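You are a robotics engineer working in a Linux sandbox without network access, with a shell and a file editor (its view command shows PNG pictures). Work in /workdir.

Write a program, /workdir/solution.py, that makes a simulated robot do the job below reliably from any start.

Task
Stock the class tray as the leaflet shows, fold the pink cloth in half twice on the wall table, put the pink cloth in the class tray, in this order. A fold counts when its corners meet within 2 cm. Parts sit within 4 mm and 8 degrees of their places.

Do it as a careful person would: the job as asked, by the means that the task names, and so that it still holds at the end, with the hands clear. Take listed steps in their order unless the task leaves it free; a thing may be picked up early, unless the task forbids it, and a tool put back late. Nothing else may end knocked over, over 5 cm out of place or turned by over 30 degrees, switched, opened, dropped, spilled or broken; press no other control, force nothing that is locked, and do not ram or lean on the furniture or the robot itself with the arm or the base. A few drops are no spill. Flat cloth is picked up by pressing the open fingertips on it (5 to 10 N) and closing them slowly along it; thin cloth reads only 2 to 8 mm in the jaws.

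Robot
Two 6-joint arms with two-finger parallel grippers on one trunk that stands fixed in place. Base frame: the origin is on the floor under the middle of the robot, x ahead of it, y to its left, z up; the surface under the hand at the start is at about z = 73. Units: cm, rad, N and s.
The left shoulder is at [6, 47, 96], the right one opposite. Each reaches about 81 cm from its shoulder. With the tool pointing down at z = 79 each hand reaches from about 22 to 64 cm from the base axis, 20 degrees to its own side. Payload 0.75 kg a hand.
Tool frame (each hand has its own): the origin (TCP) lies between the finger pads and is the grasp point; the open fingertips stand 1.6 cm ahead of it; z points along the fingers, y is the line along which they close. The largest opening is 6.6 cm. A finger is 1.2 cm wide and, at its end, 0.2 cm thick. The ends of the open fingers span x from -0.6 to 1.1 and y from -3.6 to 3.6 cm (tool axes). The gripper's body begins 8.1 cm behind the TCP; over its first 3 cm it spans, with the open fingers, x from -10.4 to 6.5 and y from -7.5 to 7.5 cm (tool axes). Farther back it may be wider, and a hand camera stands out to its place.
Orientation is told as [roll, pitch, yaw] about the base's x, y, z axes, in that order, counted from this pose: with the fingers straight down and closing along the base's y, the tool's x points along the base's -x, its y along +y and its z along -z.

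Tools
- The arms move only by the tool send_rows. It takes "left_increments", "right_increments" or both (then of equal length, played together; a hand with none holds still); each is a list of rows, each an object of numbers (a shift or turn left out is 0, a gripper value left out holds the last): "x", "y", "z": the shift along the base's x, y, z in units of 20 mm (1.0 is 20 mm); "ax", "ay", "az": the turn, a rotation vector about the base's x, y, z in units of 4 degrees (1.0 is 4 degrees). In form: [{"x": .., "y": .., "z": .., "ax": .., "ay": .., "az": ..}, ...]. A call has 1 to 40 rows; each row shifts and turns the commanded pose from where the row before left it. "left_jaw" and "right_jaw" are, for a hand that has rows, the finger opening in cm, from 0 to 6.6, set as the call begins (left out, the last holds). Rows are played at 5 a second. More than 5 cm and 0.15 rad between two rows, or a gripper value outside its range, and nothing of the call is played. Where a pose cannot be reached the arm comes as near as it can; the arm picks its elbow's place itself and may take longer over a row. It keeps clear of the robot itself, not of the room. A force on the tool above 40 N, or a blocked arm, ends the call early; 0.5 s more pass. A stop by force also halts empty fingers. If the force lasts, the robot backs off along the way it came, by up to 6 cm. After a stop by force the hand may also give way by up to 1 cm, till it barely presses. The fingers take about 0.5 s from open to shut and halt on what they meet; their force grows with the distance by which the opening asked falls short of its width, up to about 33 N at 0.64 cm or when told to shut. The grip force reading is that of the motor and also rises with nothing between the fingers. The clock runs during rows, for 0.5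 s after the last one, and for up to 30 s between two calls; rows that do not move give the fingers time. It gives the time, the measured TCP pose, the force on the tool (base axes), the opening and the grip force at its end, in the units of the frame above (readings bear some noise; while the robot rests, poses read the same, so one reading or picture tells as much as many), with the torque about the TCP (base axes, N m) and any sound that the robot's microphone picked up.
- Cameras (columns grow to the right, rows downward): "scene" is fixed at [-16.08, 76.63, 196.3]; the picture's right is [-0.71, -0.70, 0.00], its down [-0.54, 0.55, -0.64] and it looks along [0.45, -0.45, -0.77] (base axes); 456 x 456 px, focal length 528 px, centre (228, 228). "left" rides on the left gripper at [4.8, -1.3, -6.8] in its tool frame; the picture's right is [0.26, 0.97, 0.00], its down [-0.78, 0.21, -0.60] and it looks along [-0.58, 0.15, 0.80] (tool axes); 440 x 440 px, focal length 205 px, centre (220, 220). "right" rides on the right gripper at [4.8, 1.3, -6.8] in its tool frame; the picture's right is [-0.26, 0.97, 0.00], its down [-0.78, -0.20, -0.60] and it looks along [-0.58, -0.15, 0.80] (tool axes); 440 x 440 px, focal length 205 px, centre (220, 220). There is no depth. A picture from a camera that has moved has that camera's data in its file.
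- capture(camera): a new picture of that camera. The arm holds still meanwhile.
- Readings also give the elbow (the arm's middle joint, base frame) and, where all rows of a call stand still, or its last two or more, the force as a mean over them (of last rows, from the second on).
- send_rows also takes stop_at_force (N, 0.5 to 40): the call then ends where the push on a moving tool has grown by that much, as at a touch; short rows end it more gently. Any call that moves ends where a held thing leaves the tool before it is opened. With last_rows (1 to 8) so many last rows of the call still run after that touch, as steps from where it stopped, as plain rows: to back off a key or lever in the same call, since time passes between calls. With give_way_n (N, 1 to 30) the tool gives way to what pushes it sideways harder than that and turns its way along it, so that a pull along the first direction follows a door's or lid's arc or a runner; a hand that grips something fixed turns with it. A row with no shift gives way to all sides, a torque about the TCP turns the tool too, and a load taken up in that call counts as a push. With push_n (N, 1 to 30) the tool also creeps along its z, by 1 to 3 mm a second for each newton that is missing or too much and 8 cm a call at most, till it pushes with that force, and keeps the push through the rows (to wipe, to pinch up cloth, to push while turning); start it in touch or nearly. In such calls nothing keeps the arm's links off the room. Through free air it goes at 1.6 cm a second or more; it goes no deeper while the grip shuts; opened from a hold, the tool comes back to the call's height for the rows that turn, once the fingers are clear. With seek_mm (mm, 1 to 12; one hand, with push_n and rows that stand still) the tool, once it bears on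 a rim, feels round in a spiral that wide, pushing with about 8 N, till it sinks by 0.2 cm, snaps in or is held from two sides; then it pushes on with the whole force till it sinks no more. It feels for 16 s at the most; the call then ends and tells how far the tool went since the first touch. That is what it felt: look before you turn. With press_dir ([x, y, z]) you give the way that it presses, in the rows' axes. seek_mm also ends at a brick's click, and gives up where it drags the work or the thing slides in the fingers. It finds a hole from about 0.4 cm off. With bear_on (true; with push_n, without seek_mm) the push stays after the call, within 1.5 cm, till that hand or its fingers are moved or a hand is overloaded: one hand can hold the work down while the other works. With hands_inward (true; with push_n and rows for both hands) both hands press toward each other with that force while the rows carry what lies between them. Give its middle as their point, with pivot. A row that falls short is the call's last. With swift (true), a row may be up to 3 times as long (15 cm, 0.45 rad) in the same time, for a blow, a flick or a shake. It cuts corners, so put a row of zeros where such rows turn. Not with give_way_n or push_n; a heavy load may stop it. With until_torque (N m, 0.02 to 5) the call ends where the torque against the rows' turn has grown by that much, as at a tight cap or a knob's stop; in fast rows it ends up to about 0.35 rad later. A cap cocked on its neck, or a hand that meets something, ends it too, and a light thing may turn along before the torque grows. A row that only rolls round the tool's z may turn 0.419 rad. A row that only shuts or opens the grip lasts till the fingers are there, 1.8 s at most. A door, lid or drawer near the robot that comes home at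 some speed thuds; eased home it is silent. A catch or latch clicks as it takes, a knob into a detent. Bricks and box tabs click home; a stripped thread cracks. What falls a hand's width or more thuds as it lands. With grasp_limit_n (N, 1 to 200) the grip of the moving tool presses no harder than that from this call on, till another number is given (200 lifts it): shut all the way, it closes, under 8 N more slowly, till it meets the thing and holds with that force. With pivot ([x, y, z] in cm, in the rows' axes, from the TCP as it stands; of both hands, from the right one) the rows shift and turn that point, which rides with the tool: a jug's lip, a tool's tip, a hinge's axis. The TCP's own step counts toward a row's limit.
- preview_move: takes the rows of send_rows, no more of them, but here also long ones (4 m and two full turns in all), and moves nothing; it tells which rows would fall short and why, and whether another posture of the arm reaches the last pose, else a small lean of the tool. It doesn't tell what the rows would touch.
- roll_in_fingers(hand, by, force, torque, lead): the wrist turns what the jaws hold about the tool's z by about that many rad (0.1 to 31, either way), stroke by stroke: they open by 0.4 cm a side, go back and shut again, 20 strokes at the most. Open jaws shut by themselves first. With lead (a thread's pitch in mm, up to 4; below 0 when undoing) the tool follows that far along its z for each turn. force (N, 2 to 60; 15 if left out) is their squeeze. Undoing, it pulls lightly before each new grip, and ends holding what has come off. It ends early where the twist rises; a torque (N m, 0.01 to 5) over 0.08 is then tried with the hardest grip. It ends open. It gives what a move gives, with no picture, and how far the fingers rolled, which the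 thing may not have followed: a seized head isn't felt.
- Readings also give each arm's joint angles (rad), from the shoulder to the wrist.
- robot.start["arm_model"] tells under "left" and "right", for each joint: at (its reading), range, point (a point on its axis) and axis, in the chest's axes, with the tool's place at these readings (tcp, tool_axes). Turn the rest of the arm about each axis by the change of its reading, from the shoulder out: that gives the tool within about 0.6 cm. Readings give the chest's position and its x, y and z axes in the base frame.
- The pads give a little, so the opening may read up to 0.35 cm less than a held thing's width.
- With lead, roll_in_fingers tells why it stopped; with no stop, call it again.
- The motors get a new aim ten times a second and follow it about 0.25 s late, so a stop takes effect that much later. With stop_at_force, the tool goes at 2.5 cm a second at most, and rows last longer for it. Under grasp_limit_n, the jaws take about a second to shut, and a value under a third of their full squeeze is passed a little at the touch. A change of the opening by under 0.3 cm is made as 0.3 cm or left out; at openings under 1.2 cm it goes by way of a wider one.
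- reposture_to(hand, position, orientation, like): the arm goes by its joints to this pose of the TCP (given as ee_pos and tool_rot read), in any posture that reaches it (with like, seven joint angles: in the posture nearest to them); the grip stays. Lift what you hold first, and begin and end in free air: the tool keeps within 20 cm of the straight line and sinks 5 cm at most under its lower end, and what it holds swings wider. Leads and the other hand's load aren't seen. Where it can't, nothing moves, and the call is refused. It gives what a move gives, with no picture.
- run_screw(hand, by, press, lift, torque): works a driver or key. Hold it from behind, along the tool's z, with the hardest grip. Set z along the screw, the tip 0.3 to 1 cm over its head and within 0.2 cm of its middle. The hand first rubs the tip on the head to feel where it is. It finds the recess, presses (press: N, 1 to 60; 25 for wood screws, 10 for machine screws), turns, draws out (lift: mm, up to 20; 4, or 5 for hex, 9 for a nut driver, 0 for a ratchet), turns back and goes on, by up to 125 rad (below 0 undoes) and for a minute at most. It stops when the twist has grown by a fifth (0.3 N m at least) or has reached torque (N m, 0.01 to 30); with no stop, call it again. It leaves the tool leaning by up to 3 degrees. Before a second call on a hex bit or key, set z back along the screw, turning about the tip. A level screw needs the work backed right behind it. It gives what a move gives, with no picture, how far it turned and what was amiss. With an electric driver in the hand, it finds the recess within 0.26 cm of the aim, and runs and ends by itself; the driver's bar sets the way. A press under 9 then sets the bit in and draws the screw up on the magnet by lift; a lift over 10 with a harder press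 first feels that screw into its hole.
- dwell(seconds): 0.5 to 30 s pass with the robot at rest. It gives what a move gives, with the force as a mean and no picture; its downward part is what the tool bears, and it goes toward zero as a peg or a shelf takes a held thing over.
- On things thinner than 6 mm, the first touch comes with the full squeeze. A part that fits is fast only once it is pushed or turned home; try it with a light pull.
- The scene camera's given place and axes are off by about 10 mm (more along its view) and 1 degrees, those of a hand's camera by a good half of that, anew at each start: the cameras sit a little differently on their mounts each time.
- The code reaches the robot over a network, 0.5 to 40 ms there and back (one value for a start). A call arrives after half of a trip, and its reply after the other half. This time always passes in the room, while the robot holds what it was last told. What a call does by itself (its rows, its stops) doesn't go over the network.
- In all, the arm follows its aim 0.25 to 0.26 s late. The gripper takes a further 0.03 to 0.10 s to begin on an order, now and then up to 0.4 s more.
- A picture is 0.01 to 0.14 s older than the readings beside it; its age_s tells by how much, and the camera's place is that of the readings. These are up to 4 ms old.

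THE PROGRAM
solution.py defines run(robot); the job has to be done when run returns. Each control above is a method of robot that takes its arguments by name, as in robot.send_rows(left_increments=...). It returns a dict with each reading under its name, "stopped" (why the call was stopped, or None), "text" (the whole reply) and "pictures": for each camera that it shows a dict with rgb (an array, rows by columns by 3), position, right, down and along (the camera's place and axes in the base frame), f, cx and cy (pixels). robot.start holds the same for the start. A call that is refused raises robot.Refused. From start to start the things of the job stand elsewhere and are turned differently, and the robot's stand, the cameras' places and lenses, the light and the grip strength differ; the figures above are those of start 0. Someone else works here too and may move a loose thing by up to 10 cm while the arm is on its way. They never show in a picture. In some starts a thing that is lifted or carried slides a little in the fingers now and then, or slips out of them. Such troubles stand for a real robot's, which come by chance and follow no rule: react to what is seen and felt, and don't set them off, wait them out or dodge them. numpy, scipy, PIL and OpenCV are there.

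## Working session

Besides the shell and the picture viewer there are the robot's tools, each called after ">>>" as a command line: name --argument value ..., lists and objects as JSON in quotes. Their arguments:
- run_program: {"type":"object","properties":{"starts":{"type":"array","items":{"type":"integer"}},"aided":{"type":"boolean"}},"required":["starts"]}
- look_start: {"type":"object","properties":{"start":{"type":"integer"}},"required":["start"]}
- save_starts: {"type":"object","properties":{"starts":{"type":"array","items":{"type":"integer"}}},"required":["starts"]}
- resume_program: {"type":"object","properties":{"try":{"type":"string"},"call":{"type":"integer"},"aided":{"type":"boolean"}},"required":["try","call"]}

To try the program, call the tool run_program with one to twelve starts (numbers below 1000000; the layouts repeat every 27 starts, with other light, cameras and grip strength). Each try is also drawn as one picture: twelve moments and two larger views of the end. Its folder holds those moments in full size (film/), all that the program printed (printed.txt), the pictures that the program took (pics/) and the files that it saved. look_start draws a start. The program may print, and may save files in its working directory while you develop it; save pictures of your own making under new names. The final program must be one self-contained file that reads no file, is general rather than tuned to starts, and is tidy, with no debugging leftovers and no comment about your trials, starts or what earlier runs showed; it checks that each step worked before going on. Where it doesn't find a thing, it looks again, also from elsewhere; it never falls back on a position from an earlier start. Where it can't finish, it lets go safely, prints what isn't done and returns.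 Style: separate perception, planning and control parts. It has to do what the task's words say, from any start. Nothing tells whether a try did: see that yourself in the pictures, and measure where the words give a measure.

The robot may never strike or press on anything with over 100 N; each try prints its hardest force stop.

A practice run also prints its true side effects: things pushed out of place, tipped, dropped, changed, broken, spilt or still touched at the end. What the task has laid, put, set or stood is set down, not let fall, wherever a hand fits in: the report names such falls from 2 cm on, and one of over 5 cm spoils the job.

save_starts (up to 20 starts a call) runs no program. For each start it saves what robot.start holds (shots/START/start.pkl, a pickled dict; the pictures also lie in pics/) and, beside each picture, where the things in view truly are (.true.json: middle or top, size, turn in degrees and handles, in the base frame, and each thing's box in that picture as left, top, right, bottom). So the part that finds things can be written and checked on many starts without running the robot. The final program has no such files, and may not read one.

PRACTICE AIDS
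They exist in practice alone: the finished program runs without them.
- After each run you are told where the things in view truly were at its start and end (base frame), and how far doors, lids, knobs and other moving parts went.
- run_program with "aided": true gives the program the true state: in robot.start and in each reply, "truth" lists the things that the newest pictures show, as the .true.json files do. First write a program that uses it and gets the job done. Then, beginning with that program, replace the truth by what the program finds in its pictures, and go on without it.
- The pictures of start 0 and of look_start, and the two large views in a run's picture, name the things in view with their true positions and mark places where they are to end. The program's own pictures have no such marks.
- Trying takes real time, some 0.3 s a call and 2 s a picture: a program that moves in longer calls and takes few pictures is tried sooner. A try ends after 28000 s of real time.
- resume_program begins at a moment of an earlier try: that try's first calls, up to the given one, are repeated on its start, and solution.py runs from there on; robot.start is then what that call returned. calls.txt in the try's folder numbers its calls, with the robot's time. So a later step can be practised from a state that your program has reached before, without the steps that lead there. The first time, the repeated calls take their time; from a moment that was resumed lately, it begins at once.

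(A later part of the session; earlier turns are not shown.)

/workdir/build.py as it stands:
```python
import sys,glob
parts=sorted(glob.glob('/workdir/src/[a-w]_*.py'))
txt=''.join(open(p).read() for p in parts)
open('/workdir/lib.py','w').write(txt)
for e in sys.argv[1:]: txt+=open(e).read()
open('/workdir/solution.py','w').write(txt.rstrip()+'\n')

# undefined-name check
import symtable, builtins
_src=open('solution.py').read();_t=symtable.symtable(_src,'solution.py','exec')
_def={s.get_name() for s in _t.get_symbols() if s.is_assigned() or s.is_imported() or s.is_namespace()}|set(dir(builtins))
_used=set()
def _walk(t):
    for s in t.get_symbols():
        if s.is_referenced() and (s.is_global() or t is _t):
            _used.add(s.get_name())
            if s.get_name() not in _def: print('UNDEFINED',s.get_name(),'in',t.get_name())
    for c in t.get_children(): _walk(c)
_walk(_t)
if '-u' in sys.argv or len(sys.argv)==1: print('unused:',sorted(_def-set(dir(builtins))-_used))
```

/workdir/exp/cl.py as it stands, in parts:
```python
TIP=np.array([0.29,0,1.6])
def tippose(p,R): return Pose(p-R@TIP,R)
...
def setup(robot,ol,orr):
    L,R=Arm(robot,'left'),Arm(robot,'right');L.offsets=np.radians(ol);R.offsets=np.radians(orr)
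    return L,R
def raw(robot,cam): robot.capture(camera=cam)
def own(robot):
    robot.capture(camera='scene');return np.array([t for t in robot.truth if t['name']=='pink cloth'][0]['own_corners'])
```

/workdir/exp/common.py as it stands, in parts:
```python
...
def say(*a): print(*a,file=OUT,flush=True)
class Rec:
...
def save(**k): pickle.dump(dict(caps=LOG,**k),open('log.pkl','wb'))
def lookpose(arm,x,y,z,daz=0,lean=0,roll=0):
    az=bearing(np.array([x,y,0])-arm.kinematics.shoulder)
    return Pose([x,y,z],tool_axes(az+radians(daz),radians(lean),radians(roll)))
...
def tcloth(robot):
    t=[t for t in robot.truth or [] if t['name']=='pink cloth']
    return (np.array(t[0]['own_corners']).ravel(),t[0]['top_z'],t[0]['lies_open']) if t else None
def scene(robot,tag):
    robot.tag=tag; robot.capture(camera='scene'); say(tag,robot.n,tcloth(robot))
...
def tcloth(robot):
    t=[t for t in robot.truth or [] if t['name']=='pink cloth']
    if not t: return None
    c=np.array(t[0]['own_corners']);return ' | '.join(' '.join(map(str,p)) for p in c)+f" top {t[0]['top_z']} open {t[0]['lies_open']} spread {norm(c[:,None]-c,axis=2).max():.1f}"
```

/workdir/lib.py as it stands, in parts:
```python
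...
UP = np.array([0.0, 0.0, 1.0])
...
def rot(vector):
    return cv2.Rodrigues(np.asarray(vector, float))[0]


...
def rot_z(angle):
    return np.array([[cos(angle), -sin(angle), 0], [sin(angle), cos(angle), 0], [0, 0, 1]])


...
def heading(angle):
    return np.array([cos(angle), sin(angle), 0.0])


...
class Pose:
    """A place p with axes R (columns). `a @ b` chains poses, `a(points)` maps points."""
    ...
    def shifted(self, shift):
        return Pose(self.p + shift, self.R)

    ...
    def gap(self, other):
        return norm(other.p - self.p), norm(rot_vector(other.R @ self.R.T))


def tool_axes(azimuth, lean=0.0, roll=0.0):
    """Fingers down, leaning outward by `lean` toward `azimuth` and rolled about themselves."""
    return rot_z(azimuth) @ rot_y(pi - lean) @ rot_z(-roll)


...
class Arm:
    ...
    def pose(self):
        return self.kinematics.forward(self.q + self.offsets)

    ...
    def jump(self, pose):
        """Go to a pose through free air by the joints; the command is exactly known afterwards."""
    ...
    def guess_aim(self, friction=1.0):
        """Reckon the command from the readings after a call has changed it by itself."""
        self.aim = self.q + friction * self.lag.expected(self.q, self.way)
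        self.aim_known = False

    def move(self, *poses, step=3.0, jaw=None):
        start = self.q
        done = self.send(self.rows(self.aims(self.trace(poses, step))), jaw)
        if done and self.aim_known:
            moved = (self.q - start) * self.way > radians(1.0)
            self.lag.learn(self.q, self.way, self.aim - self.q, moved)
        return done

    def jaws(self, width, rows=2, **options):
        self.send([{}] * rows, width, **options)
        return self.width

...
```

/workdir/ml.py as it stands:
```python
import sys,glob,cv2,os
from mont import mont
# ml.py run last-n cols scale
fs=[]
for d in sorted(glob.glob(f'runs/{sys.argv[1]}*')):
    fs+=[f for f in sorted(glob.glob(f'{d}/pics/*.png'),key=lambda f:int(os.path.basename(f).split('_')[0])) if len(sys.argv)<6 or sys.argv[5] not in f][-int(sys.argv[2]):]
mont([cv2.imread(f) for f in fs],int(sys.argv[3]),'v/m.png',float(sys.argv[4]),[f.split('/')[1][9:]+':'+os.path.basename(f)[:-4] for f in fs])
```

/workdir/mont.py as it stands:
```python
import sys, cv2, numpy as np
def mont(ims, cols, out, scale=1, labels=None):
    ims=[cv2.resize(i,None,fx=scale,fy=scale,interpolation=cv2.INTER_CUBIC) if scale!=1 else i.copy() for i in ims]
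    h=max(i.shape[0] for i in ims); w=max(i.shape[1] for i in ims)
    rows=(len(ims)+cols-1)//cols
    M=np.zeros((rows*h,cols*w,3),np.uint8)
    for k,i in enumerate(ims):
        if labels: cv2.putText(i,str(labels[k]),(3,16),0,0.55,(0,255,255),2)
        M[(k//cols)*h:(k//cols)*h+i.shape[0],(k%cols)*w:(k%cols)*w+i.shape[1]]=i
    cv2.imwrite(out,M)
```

>>> run_program --starts '[0,1,4]' --aided true

```text
start 0: the program ran to its end; ended at 126 s after 82 calls; force stops 0; side effects: class cloth is still touched; picture: runs/018_start0/film.png
truly, at the start (base frame, cm): class tray middle [53.4, -29.7, 76.4], turned -93.0 degrees; ribbon spool middle [43.7, 37.9, 74.5], turned 152.0 degrees; ribbon spool middle [48.1, 51.1, 74.2], turned -62.0 degrees; ribbon spool middle [45.3, 25.8, 73.9], turned 90.0 degrees; ribbon spool middle [36.4, 48.5, 74.4], turned -161.0 degrees; ribbon spool middle [73.2, 49.2, 73.9], turned -35.0 degrees; stamen tube middle [35.3, 34.2, 76.4], turned -33.0 degrees; stamen tube middle [38.0, 26.5, 73.9], turned 175.0 degrees; stamen tube middle [51.9, 33.8, 77.0], turned -110.0 degrees; stamen tube middle [72.5, 34.0, 76.4], turned -66.0 degrees; tint pot middle [57.7, 36.3, 75.7], turned -70.0 degrees; tint pot middle [59.5, 43.9, 75.7], turned 123.0 degrees; pink cloth middle [49.1, 2.8, 73.1], its own corners [[35.4, 19.5, 73.1], [35.0, -13.7, 73.1], [62.6, -13.5, 73.1], [63.2, 18.7, 73.1]], 98% lying open; wall table top [56.0, 5.0, 73.0], turned -90.0 degrees; class tray top [47.6, -29.4, 73.5], turned -93.0 degrees
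truly, at the end (base frame, cm): class tray middle [53.4, -29.7, 76.4], turned -93.0 degrees; ribbon spool middle [43.7, 37.9, 74.5], turned 152.0 degrees; ribbon spool middle [48.1, 51.1, 74.2], turned -62.0 degrees; ribbon spool middle [45.3, 25.8, 73.9], turned 90.0 degrees; ribbon spool middle [36.4, 48.5, 74.4], turned -161.0 degrees; ribbon spool middle [73.2, 49.2, 73.9], turned -35.0 degrees; stamen tube middle [35.3, 34.2, 76.4], turned -33.0 degrees; stamen tube middle [38.0, 26.5, 73.9], turned 175.0 degrees; stamen tube middle [51.9, 33.8, 77.0], turned -110.0 degrees; stamen tube middle [72.5, 34.0, 76.4], turned -66.0 degrees; tint pot middle [57.7, 36.3, 75.7], turned -70.0 degrees; tint pot middle [59.5, 43.9, 75.7], turned 123.0 degrees; pink cloth middle [41.1, -0.5, 74.1], its own corners [[32.8, 6.4, 73.1], [45.4, 5.6, 74.3], [38.7, 7.5, 73.5], [42.3, 11.2, 73.1]], 29% lying open; wall table top [56.0, 5.0, 73.0], turned -90.0 degrees; class tray top [47.6, -29.4, 73.5], turned -93.0 degrees; parts board middle [52.2, 39.5, 74.1], turned -90.0 degrees

start 1: the program ran to its end; ended at 110 s after 71 calls; force stops 0; side effects: none; picture: runs/018_start1/film.png
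truly, at the start (base frame, cm): class tray middle [58.3, -30.8, 76.4], turned -88.0 degrees; ribbon spool middle [35.8, 43.5, 74.3], turned 88.0 degrees; ribbon spool middle [53.8, 51.9, 73.9], turned 106.0 degrees; ribbon spool middle [40.4, 51.0, 74.2], turned -170.0 degrees; ribbon spool middle [48.6, 32.9, 74.5], turned -166.0 degrees; ribbon spool middle [40.9, 26.0, 73.9], turned -171.0 degrees; stamen tube middle [75.9, 39.3, 76.4], turned 57.0 degrees; stamen tube middle [56.9, 26.5, 73.9], turned 169.0 degrees; stamen tube middle [60.5, 52.0, 76.4], turned 2.0 degrees; stamen tube middle [47.2, 26.2, 76.4], turned -57.0 degrees; tint pot middle [74.5, 48.4, 75.1], turned 117.0 degrees; tint pot middle [53.3, 39.5, 75.7], turned 139.0 degrees; pink cloth middle [51.6, 3.7, 73.1], its own corners [[36.9, 19.6, 73.1], [38.5, -13.7, 73.1], [66.3, -11.8, 73.4], [64.8, 20.3, 73.1]], 100% lying open; wall table top [56.0, 5.0, 73.0], turned -90.0 degrees; class tray top [52.6, -31.0, 73.5], turned -88.0 degrees; parts board middle [52.2, 39.5, 74.1], turned -90.0 degrees
truly, at the end (base frame, cm): class tray middle [58.3, -30.8, 76.4], turned -88.0 degrees; ribbon spool middle [35.8, 43.5, 74.3], turned 88.0 degrees; ribbon spool middle [53.8, 51.9, 73.9], turned 106.0 degrees; ribbon spool middle [40.4, 51.0, 74.2], turned -170.0 degrees; ribbon spool middle [48.6, 32.9, 74.5], turned -166.0 degrees; ribbon spool middle [40.9, 26.0, 73.9], turned -171.0 degrees; stamen tube middle [75.9, 39.3, 76.4], turned 57.0 degrees; stamen tube middle [56.9, 26.5, 73.9], turned 169.0 degrees; stamen tube middle [60.5, 52.0, 76.4], turned 2.0 degrees; stamen tube middle [47.2, 26.2, 76.4], turned -57.0 degrees; tint pot middle [74.5, 48.4, 75.1], turned 117.0 degrees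; tint pot middle [53.3, 39.5, 75.7], turned 139.0 degrees; pink cloth middle [42.1, -1.8, 73.5], its own corners [[45.7, 7.5, 73.1], [50.8, 4.1, 74.6], [49.7, 5.6, 73.1], [45.8, 7.0, 73.1]], 28% lying open; wall table top [56.0, 5.0, 73.0], turned -90.0 degrees; parts board middle [52.2, 39.5, 74.1], turned -90.0 degrees; leaflet middle [72.0, 7.3, 87.7], turned -90.0 degrees

start 4: the program ran to its end; ended at 141 s after 93 calls; force stops 1, the hardest at 40 N; side effects: none; picture: runs/018_start4/film.png
truly, at the start (base frame, cm): class tray middle [55.1, -29.8, 76.4], turned -89.0 degrees; ribbon spool middle [72.6, 33.5, 73.9], turned -86.0 degrees; ribbon spool middle [46.5, 51.0, 74.2], turned -174.0 degrees; ribbon spool middle [37.5, 48.3, 74.5], turned 25.0 degrees; ribbon spool middle [55.9, 44.5, 74.5], turned 57.0 degrees; ribbon spool middle [55.8, 30.5, 74.5], turned 140.0 degrees; stamen tube middle [56.1, 36.4, 77.0], turned -92.0 degrees; stamen tube middle [64.4, 52.2, 76.4], turned 81.0 degrees; stamen tube middle [33.4, 34.4, 76.4], turned 56.0 degrees; stamen tube middle [57.7, 52.2, 76.4], turned 152.0 degrees; tint pot middle [73.7, 43.4, 75.1], turned -152.0 degrees; tint pot middle [72.5, 52.7, 75.1], turned -40.0 degrees; pink cloth middle [48.2, 8.0, 73.1], its own corners [[34.5, 24.7, 73.1], [34.1, -8.5, 73.1], [61.8, -8.3, 73.1], [62.3, 23.9, 73.1]], 98% lying open; wall table top [56.0, 5.0, 73.0], turned -90.0 degrees; class tray top [49.4, -29.9, 73.5], turned -89.0 degrees
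truly, at the end (base frame, cm): class tray middle [55.1, -29.8, 76.4], turned -89.0 degrees; ribbon spool middle [72.6, 33.5, 73.9], turned -86.0 degrees; ribbon spool middle [46.5, 51.0, 74.2], turned -174.0 degrees; ribbon spool middle [37.5, 48.3, 74.5], turned 25.0 degrees; ribbon spool middle [55.9, 44.5, 74.5], turned 57.0 degrees; ribbon spool middle [55.8, 30.5, 74.5], turned 140.0 degrees; stamen tube middle [56.1, 36.4, 77.0], turned -92.0 degrees; stamen tube middle [64.4, 52.2, 76.4], turned 81.0 degrees; stamen tube middle [33.4, 34.4, 76.4], turned 56.0 degrees; stamen tube middle [57.7, 52.2, 76.4], turned 152.0 degrees; tint pot middle [73.7, 43.4, 75.1], turned -152.0 degrees; tint pot middle [72.5, 52.7, 75.1], turned -40.0 degrees; pink cloth middle [44.0, -2.7, 73.6], its own corners [[49.6, 5.9, 73.1], [50.2, 3.9, 73.7], [51.3, 3.6, 73.1], [49.6, 6.5, 73.4]], 26% lying open; wall table top [56.0, 5.0, 73.0], turned -90.0 degrees; class tray top [49.4, -29.9, 73.5], turned -89.0 degrees; parts board middle [52.2, 39.5, 74.1], turned -90.0 degrees
```

```bash
cd /workdir && for d in runs/018*; do grep -v -E '^( level|offs|pressed)' $d/out.txt | cut -c1-230; done; python ml.py 018_start0 18 6 0.55 scene
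```

```text
0
shut [(array([ 0.46, -0.66,  0.03]), 0.28), (array([ 0.08,  0.31, -0.12]), 0.22)] 39.0 20.2 73.1 | 38.0 -13.8 73.1 | 59.4 -14.3 73.1 | 60.5 18.9 73.1 top 76.3 open 0.82 spread 40.1
open 37.6 20.4 73.1 | 37.3 -13.6 73.1 | 59.5 -13.4 73.1 | 59.8 19.5 73.1 top 74.5 open 0.81 spread 40.3
shut [(array([0.1 , 0.04, 0.01]), 0.87), (array([ 0.49,  0.36, -0.11]), 0.78)] 41.3 20.5 73.1 | 39.8 -13.4 73.1 | 56.8 -14.1 73.1 | 60.0 18.7 73.1 top 76.0 open 0.68 spread 37.9
depth 4.899790766313135 57
laid 67 47.4 19.4 73.1 | 49.1 -14.2 73.1 | 52.4 -15.9 73.1 | 53.9 17.1 73.1 top 75.2 open 0.43 spread 35.7
pulled 14.05 40.0 6.7 73.1 | 50.9 -19.6 74.3 | 48.2 -21.9 73.6 | 50.6 5.3 73.1 top 79.2 open 0.43 spread 29.8
apex 40.0 6.7 73.1 | 51.2 -10.5 77.2 | 49.2 -12.8 79.3 | 50.6 5.3 73.1 top 85.4 open 0.32 spread 22.4 [ 0.48 -0.03  0.88]
150 40.0 6.7 73.1 | 50.5 -0.9 73.2 | 45.7 4.6 73.2 | 50.6 5.3 73.1 top 79.4 open 0.27 spread 13.0
down 39.3 8.0 73.1 | 51.7 4.3 73.2 | 45.5 7.9 73.8 | 49.9 10.0 73.1 top 76.4 open 0.28 spread 12.9 [44.14  3.53 73.26]
done 82 32.8 6.4 73.1 | 45.4 5.6 74.3 | 38.7 7.5 73.5 | 42.3 11.2 73.1 top 79.8 open 0.29 spread 12.7
1
shut [(array([-0.01, -0.21,  0.12]), 0.24), (array([0.04, 0.2 , 0.05]), 0.2)] 40.0 20.0 73.1 | 41.8 -13.9 73.1 | 63.2 -12.8 73.1 | 61.5 20.6 73.1 top 76.3 open 0.82 spread 40.2
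depth 3.1158442894525624 46
laid 56 53.4 17.8 73.1 | 52.6 -16.2 73.1 | 52.7 -16.2 73.1 | 53.5 17.3 73.1 top 75.3 open 0.46 spread 34.0
pulled 12.95 46.5 7.1 73.1 | 46.3 -20.4 75.4 | 49.5 -23.3 73.6 | 46.6 6.7 73.1 top 81.6 open 0.43 spread 30.6
apex 46.6 7.0 73.1 | 43.9 -14.3 77.0 | 47.6 -14.0 79.3 | 46.7 6.6 73.1 top 87.3 open 0.29 spread 21.9 [ 0.51 -0.01  0.86]
150 46.6 7.0 73.1 | 50.4 3.8 73.7 | 50.5 4.5 73.1 | 46.7 6.6 73.1 top 81.1 open 0.27 spread 5.0
down 46.6 7.1 73.1 | 52.1 3.1 74.7 | 50.3 5.3 73.1 | 46.7 6.7 73.1 top 75.8 open 0.28 spread 7.0 [42.19  4.32 74.05]
done 71 45.7 7.5 73.1 | 50.8 4.1 74.6 | 49.7 5.6 73.1 | 45.8 7.0 73.1 top 75.6 open 0.28 spread 6.3
4
shut [(array([0.24, 0.11, 0.02]), 0.2), (array([0.41, 0.34, 0.07]), 0.2)] 37.8 25.3 73.1 | 37.7 -8.7 73.1 | 58.9 -8.8 73.1 | 59.3 24.5 73.1 top 76.2 open 0.82 spread 40.1
open 37.2 24.9 73.1 | 36.3 -9.1 73.1 | 61.4 -8.0 73.1 | 59.3 24.7 73.1 top 75.4 open 0.88 spread 40.9
shut [(array([ 0.27, -0.53,  0.03]), 0.7), (array([0.19, 0.45, 0.05]), 0.23)] 40.4 25.0 73.1 | 40.1 -8.9 73.1 | 59.1 -8.4 73.1 | 56.5 24.9 73.1 top 76.9 open 0.68 spread 38.3
open 37.8 24.5 73.1 | 39.3 -8.9 73.1 | 59.5 -7.8 73.1 | 59.5 24.5 73.1 top 75.8 open 0.76 spread 39.0
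shut [(array([0.23, 0.21, 0.04]), 0.59), (array([0.59, 0.22, 0.07]), 0.27)] 40.8 24.8 73.1 | 42.1 -8.9 73.1 | 56.6 -8.4 73.1 | 56.9 24.8 73.1 top 76.7 open 0.58 spread 36.8
depth 6.197845467863273 68
laid 78 54.5 18.4 73.1 | 49.2 -14.4 73.1 | 53.4 -14.0 73.1 | 54.4 19.1 73.5 top 75.9 open 0.45 spread 33.9
pulled 13.95 49.4 6.0 73.1 | 43.9 -19.8 73.6 | 46.5 -20.1 73.6 | 49.2 6.6 73.5 top 79.2 open 0.42 spread 26.9
apex 49.4 5.9 73.1 | 44.8 -13.9 77.1 | 48.9 -13.2 77.5 | 49.4 6.5 73.5 top 84.7 open 0.3 spread 21.2 [ 0.48 -0.01  0.88]
150 49.4 6.0 73.1 | 47.1 -3.4 77.0 | 50.6 3.6 73.1 | 49.4 6.5 73.4 top 78.6 open 0.25 spread 10.8
STOP 87 stopped in row 3 (right hand): the force on the tool passed its limit at 40 N (the readings are from after the stop); the commanded pose is now the measured one
down 49.5 6.0 73.1 | 50.9 3.6 73.7 | 51.2 3.6 73.1 | 49.5 6.5 73.4 top 76.8 open 0.26 spread 3.4 [43.72  1.58 74.39]
done 93 49.6 5.9 73.1 | 50.2 3.9 73.7 | 51.3 3.6 73.1 | 49.6 6.5 73.4 top 76.7 open 0.26 spread 3.4
```

View /workdir/v/m.png

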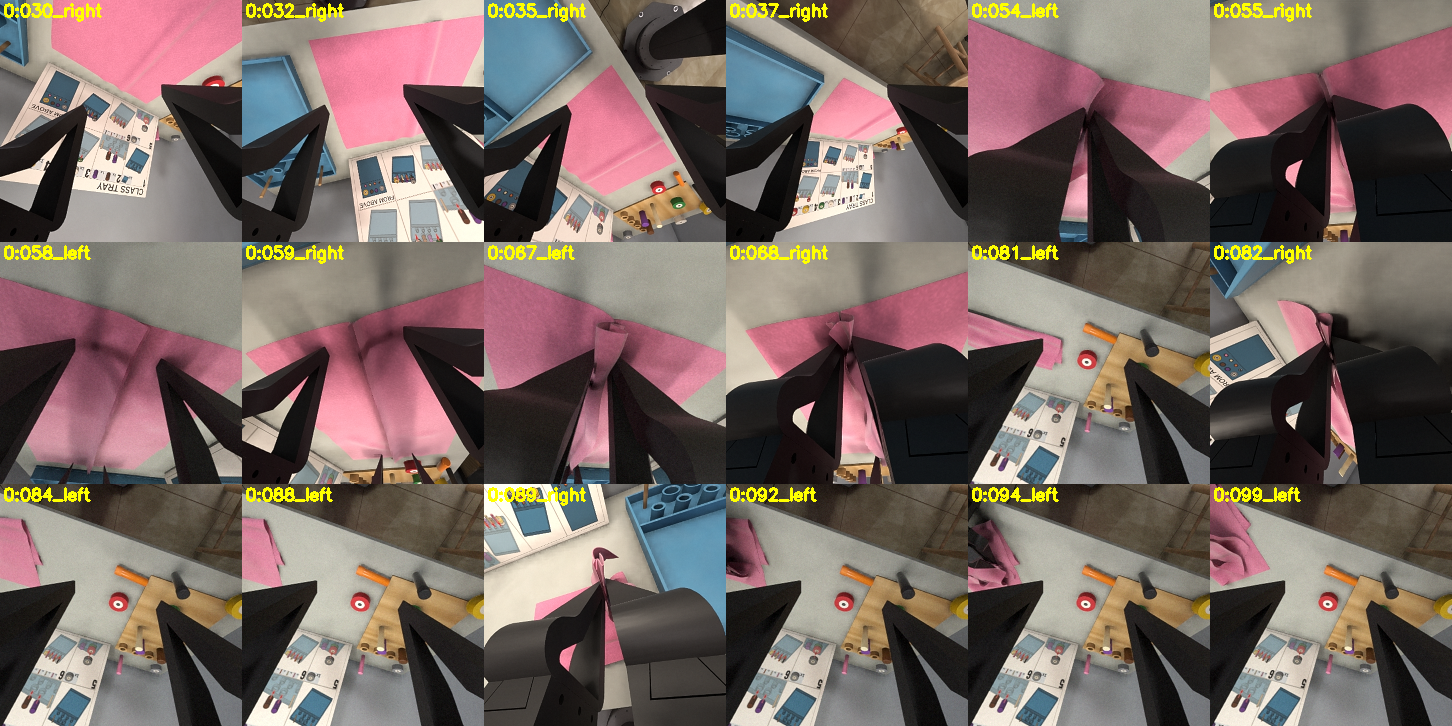

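```bash
cd /workdir && python ml.py 018_start1 10 5 0.65; tail -18 runs/018_start1/calls.txt | tr '\n' ';'; head -3 runs/018_start1/out.txt | cut -c1-120
```

```text
54 85.6 s send_rows;55 85.6 s capture;56 85.6 s capture;57 90.2 s send_rows;58 90.2 s capture;59 90.2 s capture;60 96.1 s send_rows;61 96.1 s capture;62 96.2 s capture;63 102.3 s send_rows;64 102.3 s capture;65 105.6 s send_rows;66 105.7 s capture;67 107.0 s send_rows;68 108.9 s send_rows;69 110.4 s send_rows;70 110.4 s capture;71 110.5 s capture;1
offs [ 0.52 -0.2   0.26 -1.91  0.47  0.44] [ 0.86  0.45 -0.74 -1.39  0.22 -4.83] corners [ 36.72  19.95  38.38 -13.57  6
 level [(-0.02, 10.6), (0.03, 8.8)]
```

View /workdir/v/m.png

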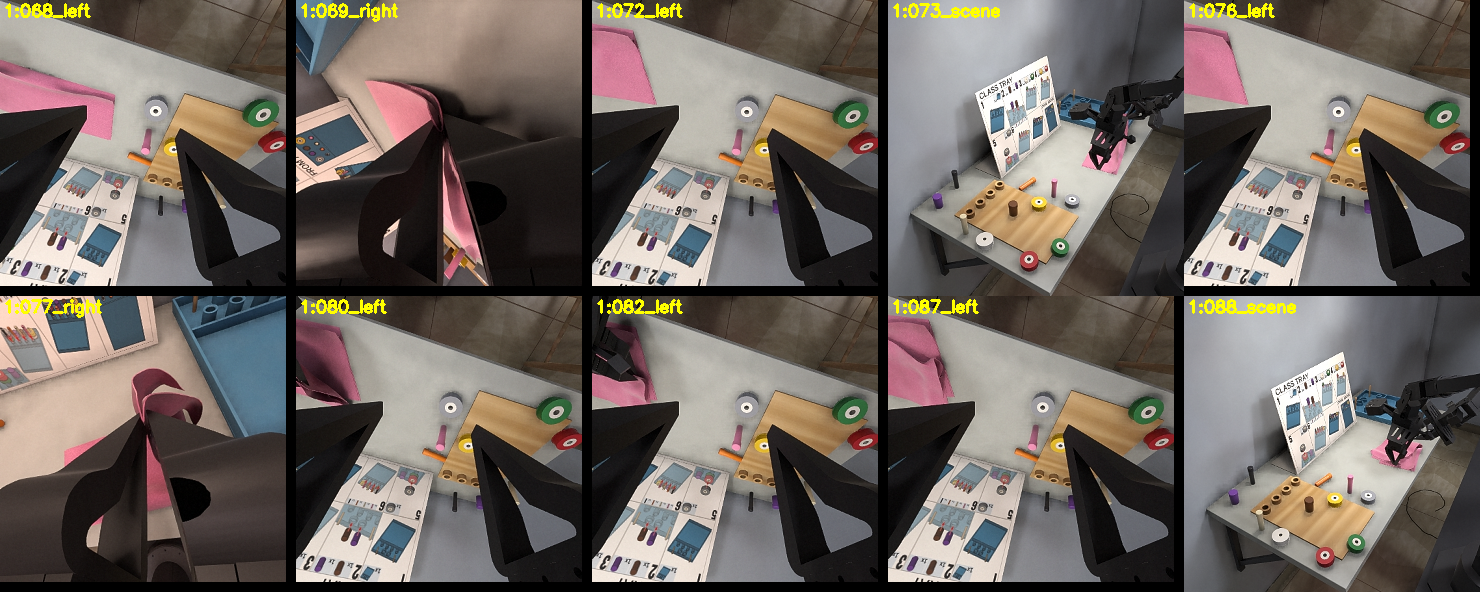

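```bash
cd /workdir && cat > exp/p5.py <<'E'
def at(p,R,local): return Pose(p-R@np.array(local),R)
def run(robot):
    robot=Rec(robot)
    try: go(robot)
    finally: save()
def go(robot):
    L,R=setup(robot,[0.52,-0.2,0.26,-1.91,0.47,0.44],[0.86,0.45,-0.74,-1.39,0.22,-4.83])
    R.way=np.zeros(6);R.guess_aim(1.0);L.guess_aim(1.0)
    turn(robot,L,R,R.pose(TIP),rot(np.cross(UP,-heading(0))*pi/4)@tool_axes(pi/2))
def turn(robot,L,R,tip,R0):
    x,y=tip[:2];m=y+14.15
    def Q(y,z,roll,tilt=45,dx=0): return tippose(np.array([x+dx,y,73+z]),rot([0,radians(45-tilt),0])@R0@rot_z(-radians(roll)))
    L.jump(Pose([x,m+24,92],tool_axes(0)))
    r=13.3
    R.move(*[Q(m-r*cos(radians(t)),1+.8*r*sin(radians(t)),t*1.2,45+15*sin(radians(t)),1.5*sin(radians(t))) for t in(20,45,70,90)],Q(m+4,10.5,150,58,1.5),step=1.2)
    say('shown',R.pose(TIP),tcloth(robot))
    H=R.pose;g=H([0.29+.3,0,1.6+3.4])-UP*.6
    X,Y,Z=H.R.T;RL=np.c_[-Z,np.cross(-X,-Z),-X];say('left z',RL[:,2],'x',RL[:,0],np.linalg.det(RL))
    G=tippose(g,RL)
    L.move(G.shifted(-RL[:,2]*9),jaw=5);raw(robot,'left');raw(robot,'right');say(tcloth(robot))
    L.move(G,step=1);say('at',L.pose(TIP)-g,L.force,L.reply['text'][-300:] if L.pose.gap(G)[0]>.7 else '');raw(robot,'left');raw(robot,'right')
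    L.jaws(0,5);say('width',L.width,R.width,tcloth(robot));raw(robot,'left')
    R.jaws(2,3);R.move(R.pose.shifted(-R.pose.R[:,2]*6),step=1.5);R.move(lookpose(R,x-6,m-8,95,0,15,-20),jaw=6.6);raw(robot,'left');raw(robot,'right');c=own(robot);say('free',robot.n,tcloth(robot))
    a=(c[0]+c[3])/2
    P=lambda y,z,t:tippose(np.array([a[0]-6.7,y,73+z]),rot([-radians(t),0,0])@tool_axes(0))
    L.move(P(a[1]-13,13,25),step=1.2);raw(robot,'right');say('up',tcloth(robot))
    L.move(P(a[1]-7,8,40),P(a[1]-2.2,1.6,50),step=1.2);raw(robot,'right');raw(robot,'left');say('down',tcloth(robot))
    tip=L.pose(TIP);T=L.pose.R
    for w in (1.2,2.4):L.move(at(tip,T,[0.29,w/2,1.6]),jaw=w,step=1)
    L.move(L.pose.shifted([0,3.5,0.3]),step=1);L.move(L.pose.shifted([0,3,8]));raw(robot,'right');scene(robot,'done')
E
python build.py exp/common.py exp/cl.py exp/cl2.py exp/p5.py
```

```text
(no output)
```

>>> resume_program --try "018_start1" --call 54 --aided true

```text
start 1: the program ran to its end; ended at 128 s after 28 calls; force stops 0; side effects: none; picture: runs/019_start1/film.png
truly, at the start (base frame, cm): class tray middle [58.3, -30.8, 76.4], turned -88.0 degrees; ribbon spool middle [35.8, 43.5, 74.3], turned 88.0 degrees; ribbon spool middle [53.8, 51.9, 73.9], turned 106.0 degrees; ribbon spool middle [40.4, 51.0, 74.2], turned -170.0 degrees; ribbon spool middle [48.6, 32.9, 74.5], turned -166.0 degrees; ribbon spool middle [40.9, 26.0, 73.9], turned -171.0 degrees; stamen tube middle [75.9, 39.3, 76.4], turned 57.0 degrees; stamen tube middle [56.9, 26.5, 73.9], turned 169.0 degrees; stamen tube middle [60.5, 52.0, 76.4], turned 2.0 degrees; stamen tube middle [47.2, 26.2, 76.4], turned -57.0 degrees; tint pot middle [74.5, 48.4, 75.1], turned 117.0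 degrees; tint pot middle [53.3, 39.5, 75.7], turned 139.0 degrees; pink cloth middle [51.6, 3.7, 73.1], its own corners [[36.9, 19.6, 73.1], [38.5, -13.7, 73.1], [66.3, -11.8, 73.4], [64.8, 20.3, 73.1]], 100% lying open; wall table top [56.0, 5.0, 73.0], turned -90.0 degrees; class tray top [52.6, -31.0, 73.5], turned -88.0 degrees; parts board middle [52.2, 39.5, 74.1], turned -90.0 degrees
truly, at the end (base frame, cm): class tray middle [58.3, -30.8, 76.4], turned -88.0 degrees; ribbon spool middle [35.8, 43.5, 74.3], turned 88.0 degrees; ribbon spool middle [53.8, 51.9, 73.9], turned 106.0 degrees; ribbon spool middle [40.4, 51.0, 74.2], turned -170.0 degrees; ribbon spool middle [48.6, 33.0, 74.5], turned -166.0 degrees; ribbon spool middle [40.9, 26.0, 73.9], turned -171.0 degrees; stamen tube middle [75.9, 39.3, 76.4], turned 57.0 degrees; stamen tube middle [56.9, 26.5, 73.9], turned 169.0 degrees; stamen tube middle [60.5, 52.0, 76.4], turned 2.0 degrees; stamen tube middle [43.5, 28.3, 74.2], turned 30.0 degrees; tint pot middle [74.5, 48.4, 75.1], turned 117.0 degrees; tint pot middle [53.3, 39.5, 75.7], turned 139.0 degrees; pink cloth middle [45.2, 5.5, 73.6], its own corners [[54.1, 17.0, 73.1], [43.7, -3.9, 74.2], [47.5, 10.0, 73.5], [54.2, 16.6, 73.1]], 32% lying open; wall table top [56.0, 5.0, 73.0], turned -90.0 degrees; class tray top [52.6, -31.0, 73.5], turned -88.0 degrees; parts board middle [52.2, 39.5, 74.1], turned -90.0 degrees
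```

```bash
cd /workdir && cut -c1-400 runs/019_start1/out.txt; python ml.py 019 13 5 0.65
```

```text
shown [43.25  4.97 82.57] 53.4 17.8 73.1 | 52.6 -16.2 73.1 | 52.7 -16.2 73.1 | 53.5 17.3 73.1 top 75.3 open 0.46 spread 34.0
left z [-0.26 -0.87 -0.43] x [-0.85 -0.01  0.53] 1.0
54.1 17.0 73.1 | 43.8 -2.3 75.9 | 47.2 10.0 73.4 | 54.1 16.6 73.1 top 84.3 open 0.29 spread 22.1
at [ 0.02 -0.04 -0.08] [-12.8   7.2   4.8] 
width 0.0 0.2 54.1 17.0 73.1 | 43.8 -2.3 75.9 | 47.1 10.0 73.5 | 54.1 16.6 73.1 top 84.3 open 0.29 spread 22.1
free 17 54.1 17.0 73.1 | 43.7 -3.9 74.2 | 47.5 10.0 73.5 | 54.2 16.6 73.1 top 76.4 open 0.32 spread 23.4
up 54.1 17.0 73.1 | 43.7 -3.9 74.2 | 47.5 10.0 73.5 | 54.2 16.6 73.1 top 76.4 open 0.32 spread 23.4
down 54.1 17.0 73.1 | 43.7 -3.9 74.2 | 47.5 10.0 73.5 | 54.2 16.6 73.1 top 76.4 open 0.32 spread 23.4
done 28 54.1 17.0 73.1 | 43.7 -3.9 74.2 | 47.5 10.0 73.5 | 54.2 16.6 73.1 top 76.4 open 0.32 spread 23.4
```

View /workdir/v/m.png

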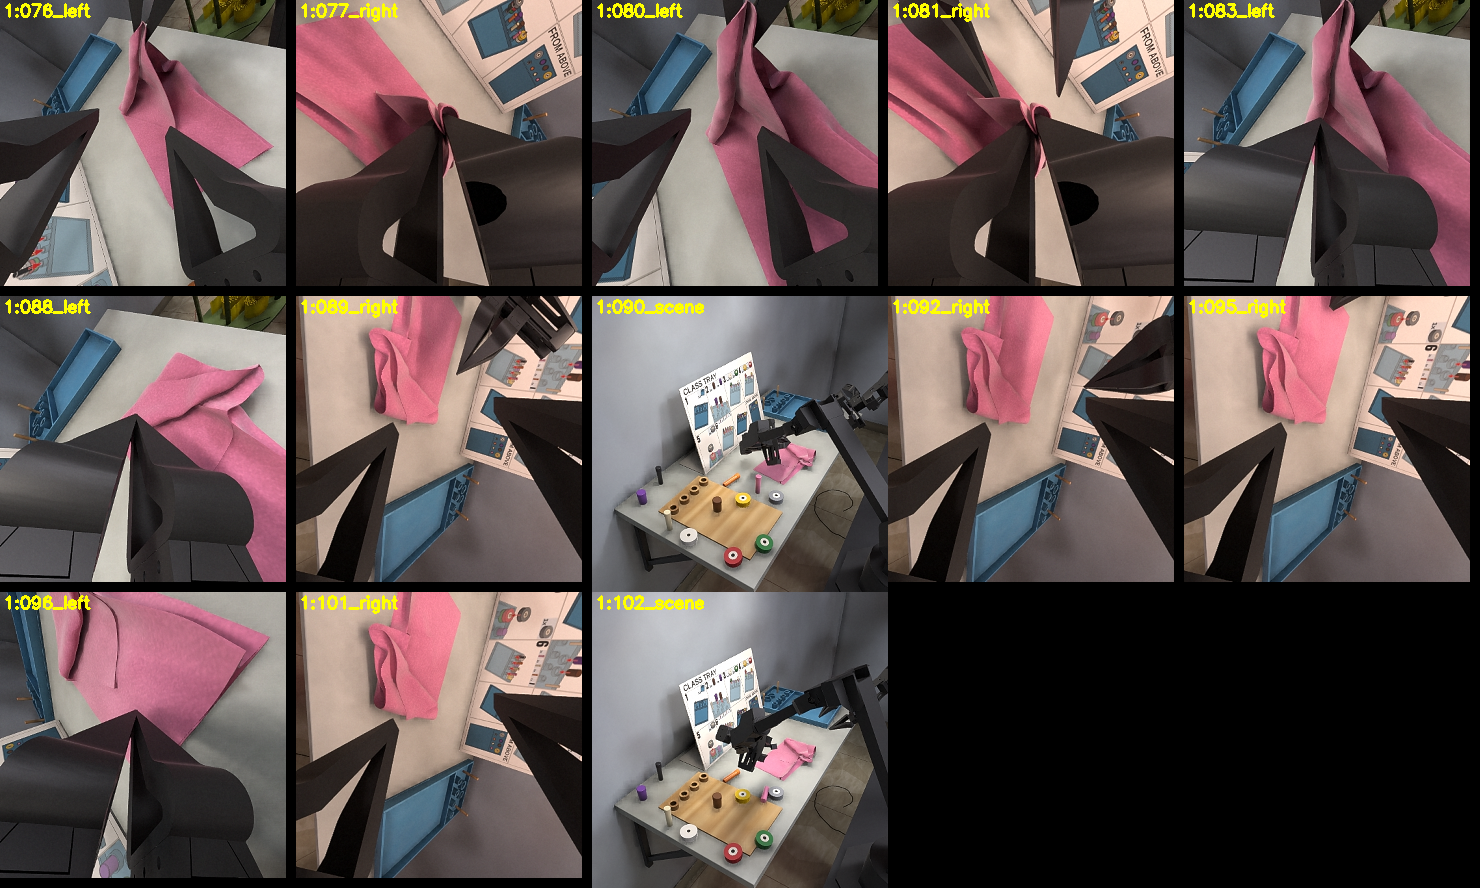

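```bash
cd /workdir && cat > exp/p6.py <<'E'
def at(p,R,local): return Pose(p-R@np.array(local),R)
def run(robot):
    robot=Rec(robot)
    try: go(robot)
    finally: save()
def go(robot):
    L,R=setup(robot,[0.52,-0.2,0.26,-1.91,0.47,0.44],[0.86,0.45,-0.74,-1.39,0.22,-4.83])
    R.way=np.zeros(6);R.guess_aim(1.0);L.guess_aim(1.0)
    turn(robot,L,R,R.pose(TIP))
def wedge(az,tilt): return rot_z(az-pi/2)@rot([radians(tilt),0,0])@tool_axes(0)
def turn(robot,L,R,tip):
    x,y=tip[:2];m=y+14.15
    say(R.pose.R.T,wedge(0,45).T)
    L.jump(lookpose(L,x+4,y+14,92,0,25,0))
    s=1 if (wedge(0,45)[:,1]@R.pose.R[:,1])>0 else -1
    W=lambda p,az,t,w:at(np.array(p),wedge(radians(az),t)@rot_z(pi*(s<0)),[0.29,-s*w/2,1.6])
    R.move(W([x,y,73.5],0,58,0),step=1)
    for w in(1.5,3,4.8,6.6):R.move(W([x,y,73.45],0,58,w),jaw=w,step=1)
    R.move(W([x,y,73.2],0,58,6.6),step=1);low=[0.29,-s*3.3,1.6]
    raw(robot,'left');raw(robot,'right');say('open',R.pose(low),R.force,tcloth(robot))
    R.move(W([x+3.7,y,73.2],0,58,6.6),step=.5);raw(robot,'left');raw(robot,'right');say('pushed',robot.n,R.pose(low),R.force,tcloth(robot))
    R.move(*[W([x+3.7,y,73.3],a,58,6.6) for a in (15,30,45)],step=1.2);raw(robot,'left');say('45',tcloth(robot))
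    R.move(*[W([x+3.7,y,73.3+(a-45)/20],a,58-(a-45)/4,6.6) for a in (60,75,90)],step=1.2);raw(robot,'left');raw(robot,'right');say('90',R.pose(low),tcloth(robot))
    for w in (4.5,2.5,1.2,0):R.move(W([x+3.7,y,75.6],90,47,w),jaw=w,step=1)
    R.jaws(0,3);raw(robot,'left');raw(robot,'right');say('shut',robot.n,R.width,tcloth(robot))
E
python build.py exp/common.py exp/cl.py exp/cl2.py exp/p6.py
```

```text
(no output)
```

>>> resume_program --try "018_start1" --call 54 --aided true

```text
start 1: the program ran to its end; ended at 130 s after 24 calls; force stops 1, the hardest at 40 N; side effects: none; picture: runs/020_start1/film.png
truly, at the start (base frame, cm): class tray middle [58.3, -30.8, 76.4], turned -88.0 degrees; ribbon spool middle [35.8, 43.5, 74.3], turned 88.0 degrees; ribbon spool middle [53.8, 51.9, 73.9], turned 106.0 degrees; ribbon spool middle [40.4, 51.0, 74.2], turned -170.0 degrees; ribbon spool middle [48.6, 32.9, 74.5], turned -166.0 degrees; ribbon spool middle [40.9, 26.0, 73.9], turned -171.0 degrees; stamen tube middle [75.9, 39.3, 76.4], turned 57.0 degrees; stamen tube middle [56.9, 26.5, 73.9], turned 169.0 degrees; stamen tube middle [60.5, 52.0, 76.4], turned 2.0 degrees; stamen tube middle [47.2, 26.2, 76.4], turned -57.0 degrees; tint pot middle [74.5, 48.4, 75.1], turned 117.0 degrees; tint pot middle [53.3, 39.5, 75.7], turned 139.0 degrees; pink cloth middle [51.6, 3.7, 73.1], its own corners [[36.9, 19.6, 73.1], [38.5, -13.7, 73.1], [66.3, -11.8, 73.4], [64.8, 20.3, 73.1]], 100% lying open; wall table top [56.0, 5.0, 73.0], turned -90.0 degrees; class tray top [52.6, -31.0, 73.5], turned -88.0 degrees; parts board middle [52.2, 39.5, 74.1], turned -90.0 degrees
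truly, at the end (base frame, cm): class tray middle [58.3, -30.8, 76.4], turned -88.0 degrees; ribbon spool middle [35.8, 43.5, 74.3], turned 88.0 degrees; ribbon spool middle [53.8, 51.9, 73.9], turned 106.0 degrees; ribbon spool middle [40.4, 51.0, 74.2], turned -170.0 degrees; ribbon spool middle [48.6, 32.9, 74.5], turned -166.0 degrees; ribbon spool middle [40.9, 26.0, 73.9], turned -171.0 degrees; stamen tube middle [75.9, 39.3, 76.4], turned 57.0 degrees; stamen tube middle [56.9, 26.5, 73.9], turned 169.0 degrees; stamen tube middle [60.5, 52.0, 76.4], turned 2.0 degrees; stamen tube middle [47.2, 26.2, 76.4], turned -57.0 degrees; tint pot middle [74.5, 48.4, 75.1], turned 117.0 degrees; tint pot middle [53.3, 39.5, 75.7], turned 139.0 degrees; pink cloth middle [47.8, 0.9, 73.2], its own corners [[53.0, 18.0, 73.1], [55.2, -15.3, 73.1], [55.3, -15.2, 73.1], [53.1, 17.6, 73.1]], 47% lying open; wall table top [56.0, 5.0, 73.0], turned -90.0 degrees; class tray top [52.6, -31.0, 73.5], turned -88.0 degrees; leaflet middle [72.0, 7.3, 87.7], turned -90.0 degrees
```

```bash
cd /workdir && cut -c1-400 runs/020_start1/out.txt; python ml.py 020 9 5 0.7
```

```text
[[-0.   -1.    0.01]
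 [-0.72 -0.   -0.7 ]
 [ 0.7  -0.01 -0.72]] [[ 0.    1.   -0.  ]
 [ 0.71  0.    0.71]
 [ 0.71 -0.   -0.71]]
open [ 41.79 -12.89  73.28] [-13.6 -11.4  19.8] 53.4 17.8 73.1 | 52.7 -16.2 73.1 | 52.7 -16.1 73.1 | 53.5 17.3 73.1 top 75.6 open 0.46 spread 34.0
STOP 10 stopped in row 4 (right hand): the force on the tool passed its limit at 40 N (the readings are from after the stop); the commanded pose is now the measured one
pushed 12 [ 42.05 -12.67  73.34] [ 3.   4.4 -0.2] 53.4 17.8 73.1 | 52.7 -16.1 73.1 | 52.8 -16.1 73.1 | 53.5 17.3 73.1 top 75.6 open 0.46 spread 33.9
45 53.0 18.0 73.1 | 55.6 -15.0 73.1 | 55.7 -14.9 73.1 | 53.1 17.6 73.1 top 76.2 open 0.47 spread 33.1
90 [ 44.36 -11.21  74.3 ] 53.0 18.0 73.1 | 55.2 -15.2 73.1 | 55.3 -15.2 73.1 | 53.1 17.6 73.1 top 77.0 open 0.47 spread 33.3
shut 24 0.0 53.0 18.0 73.1 | 55.2 -15.3 73.1 | 55.3 -15.2 73.1 | 53.1 17.6 73.1 top 75.2 open 0.47 spread 33.4
```

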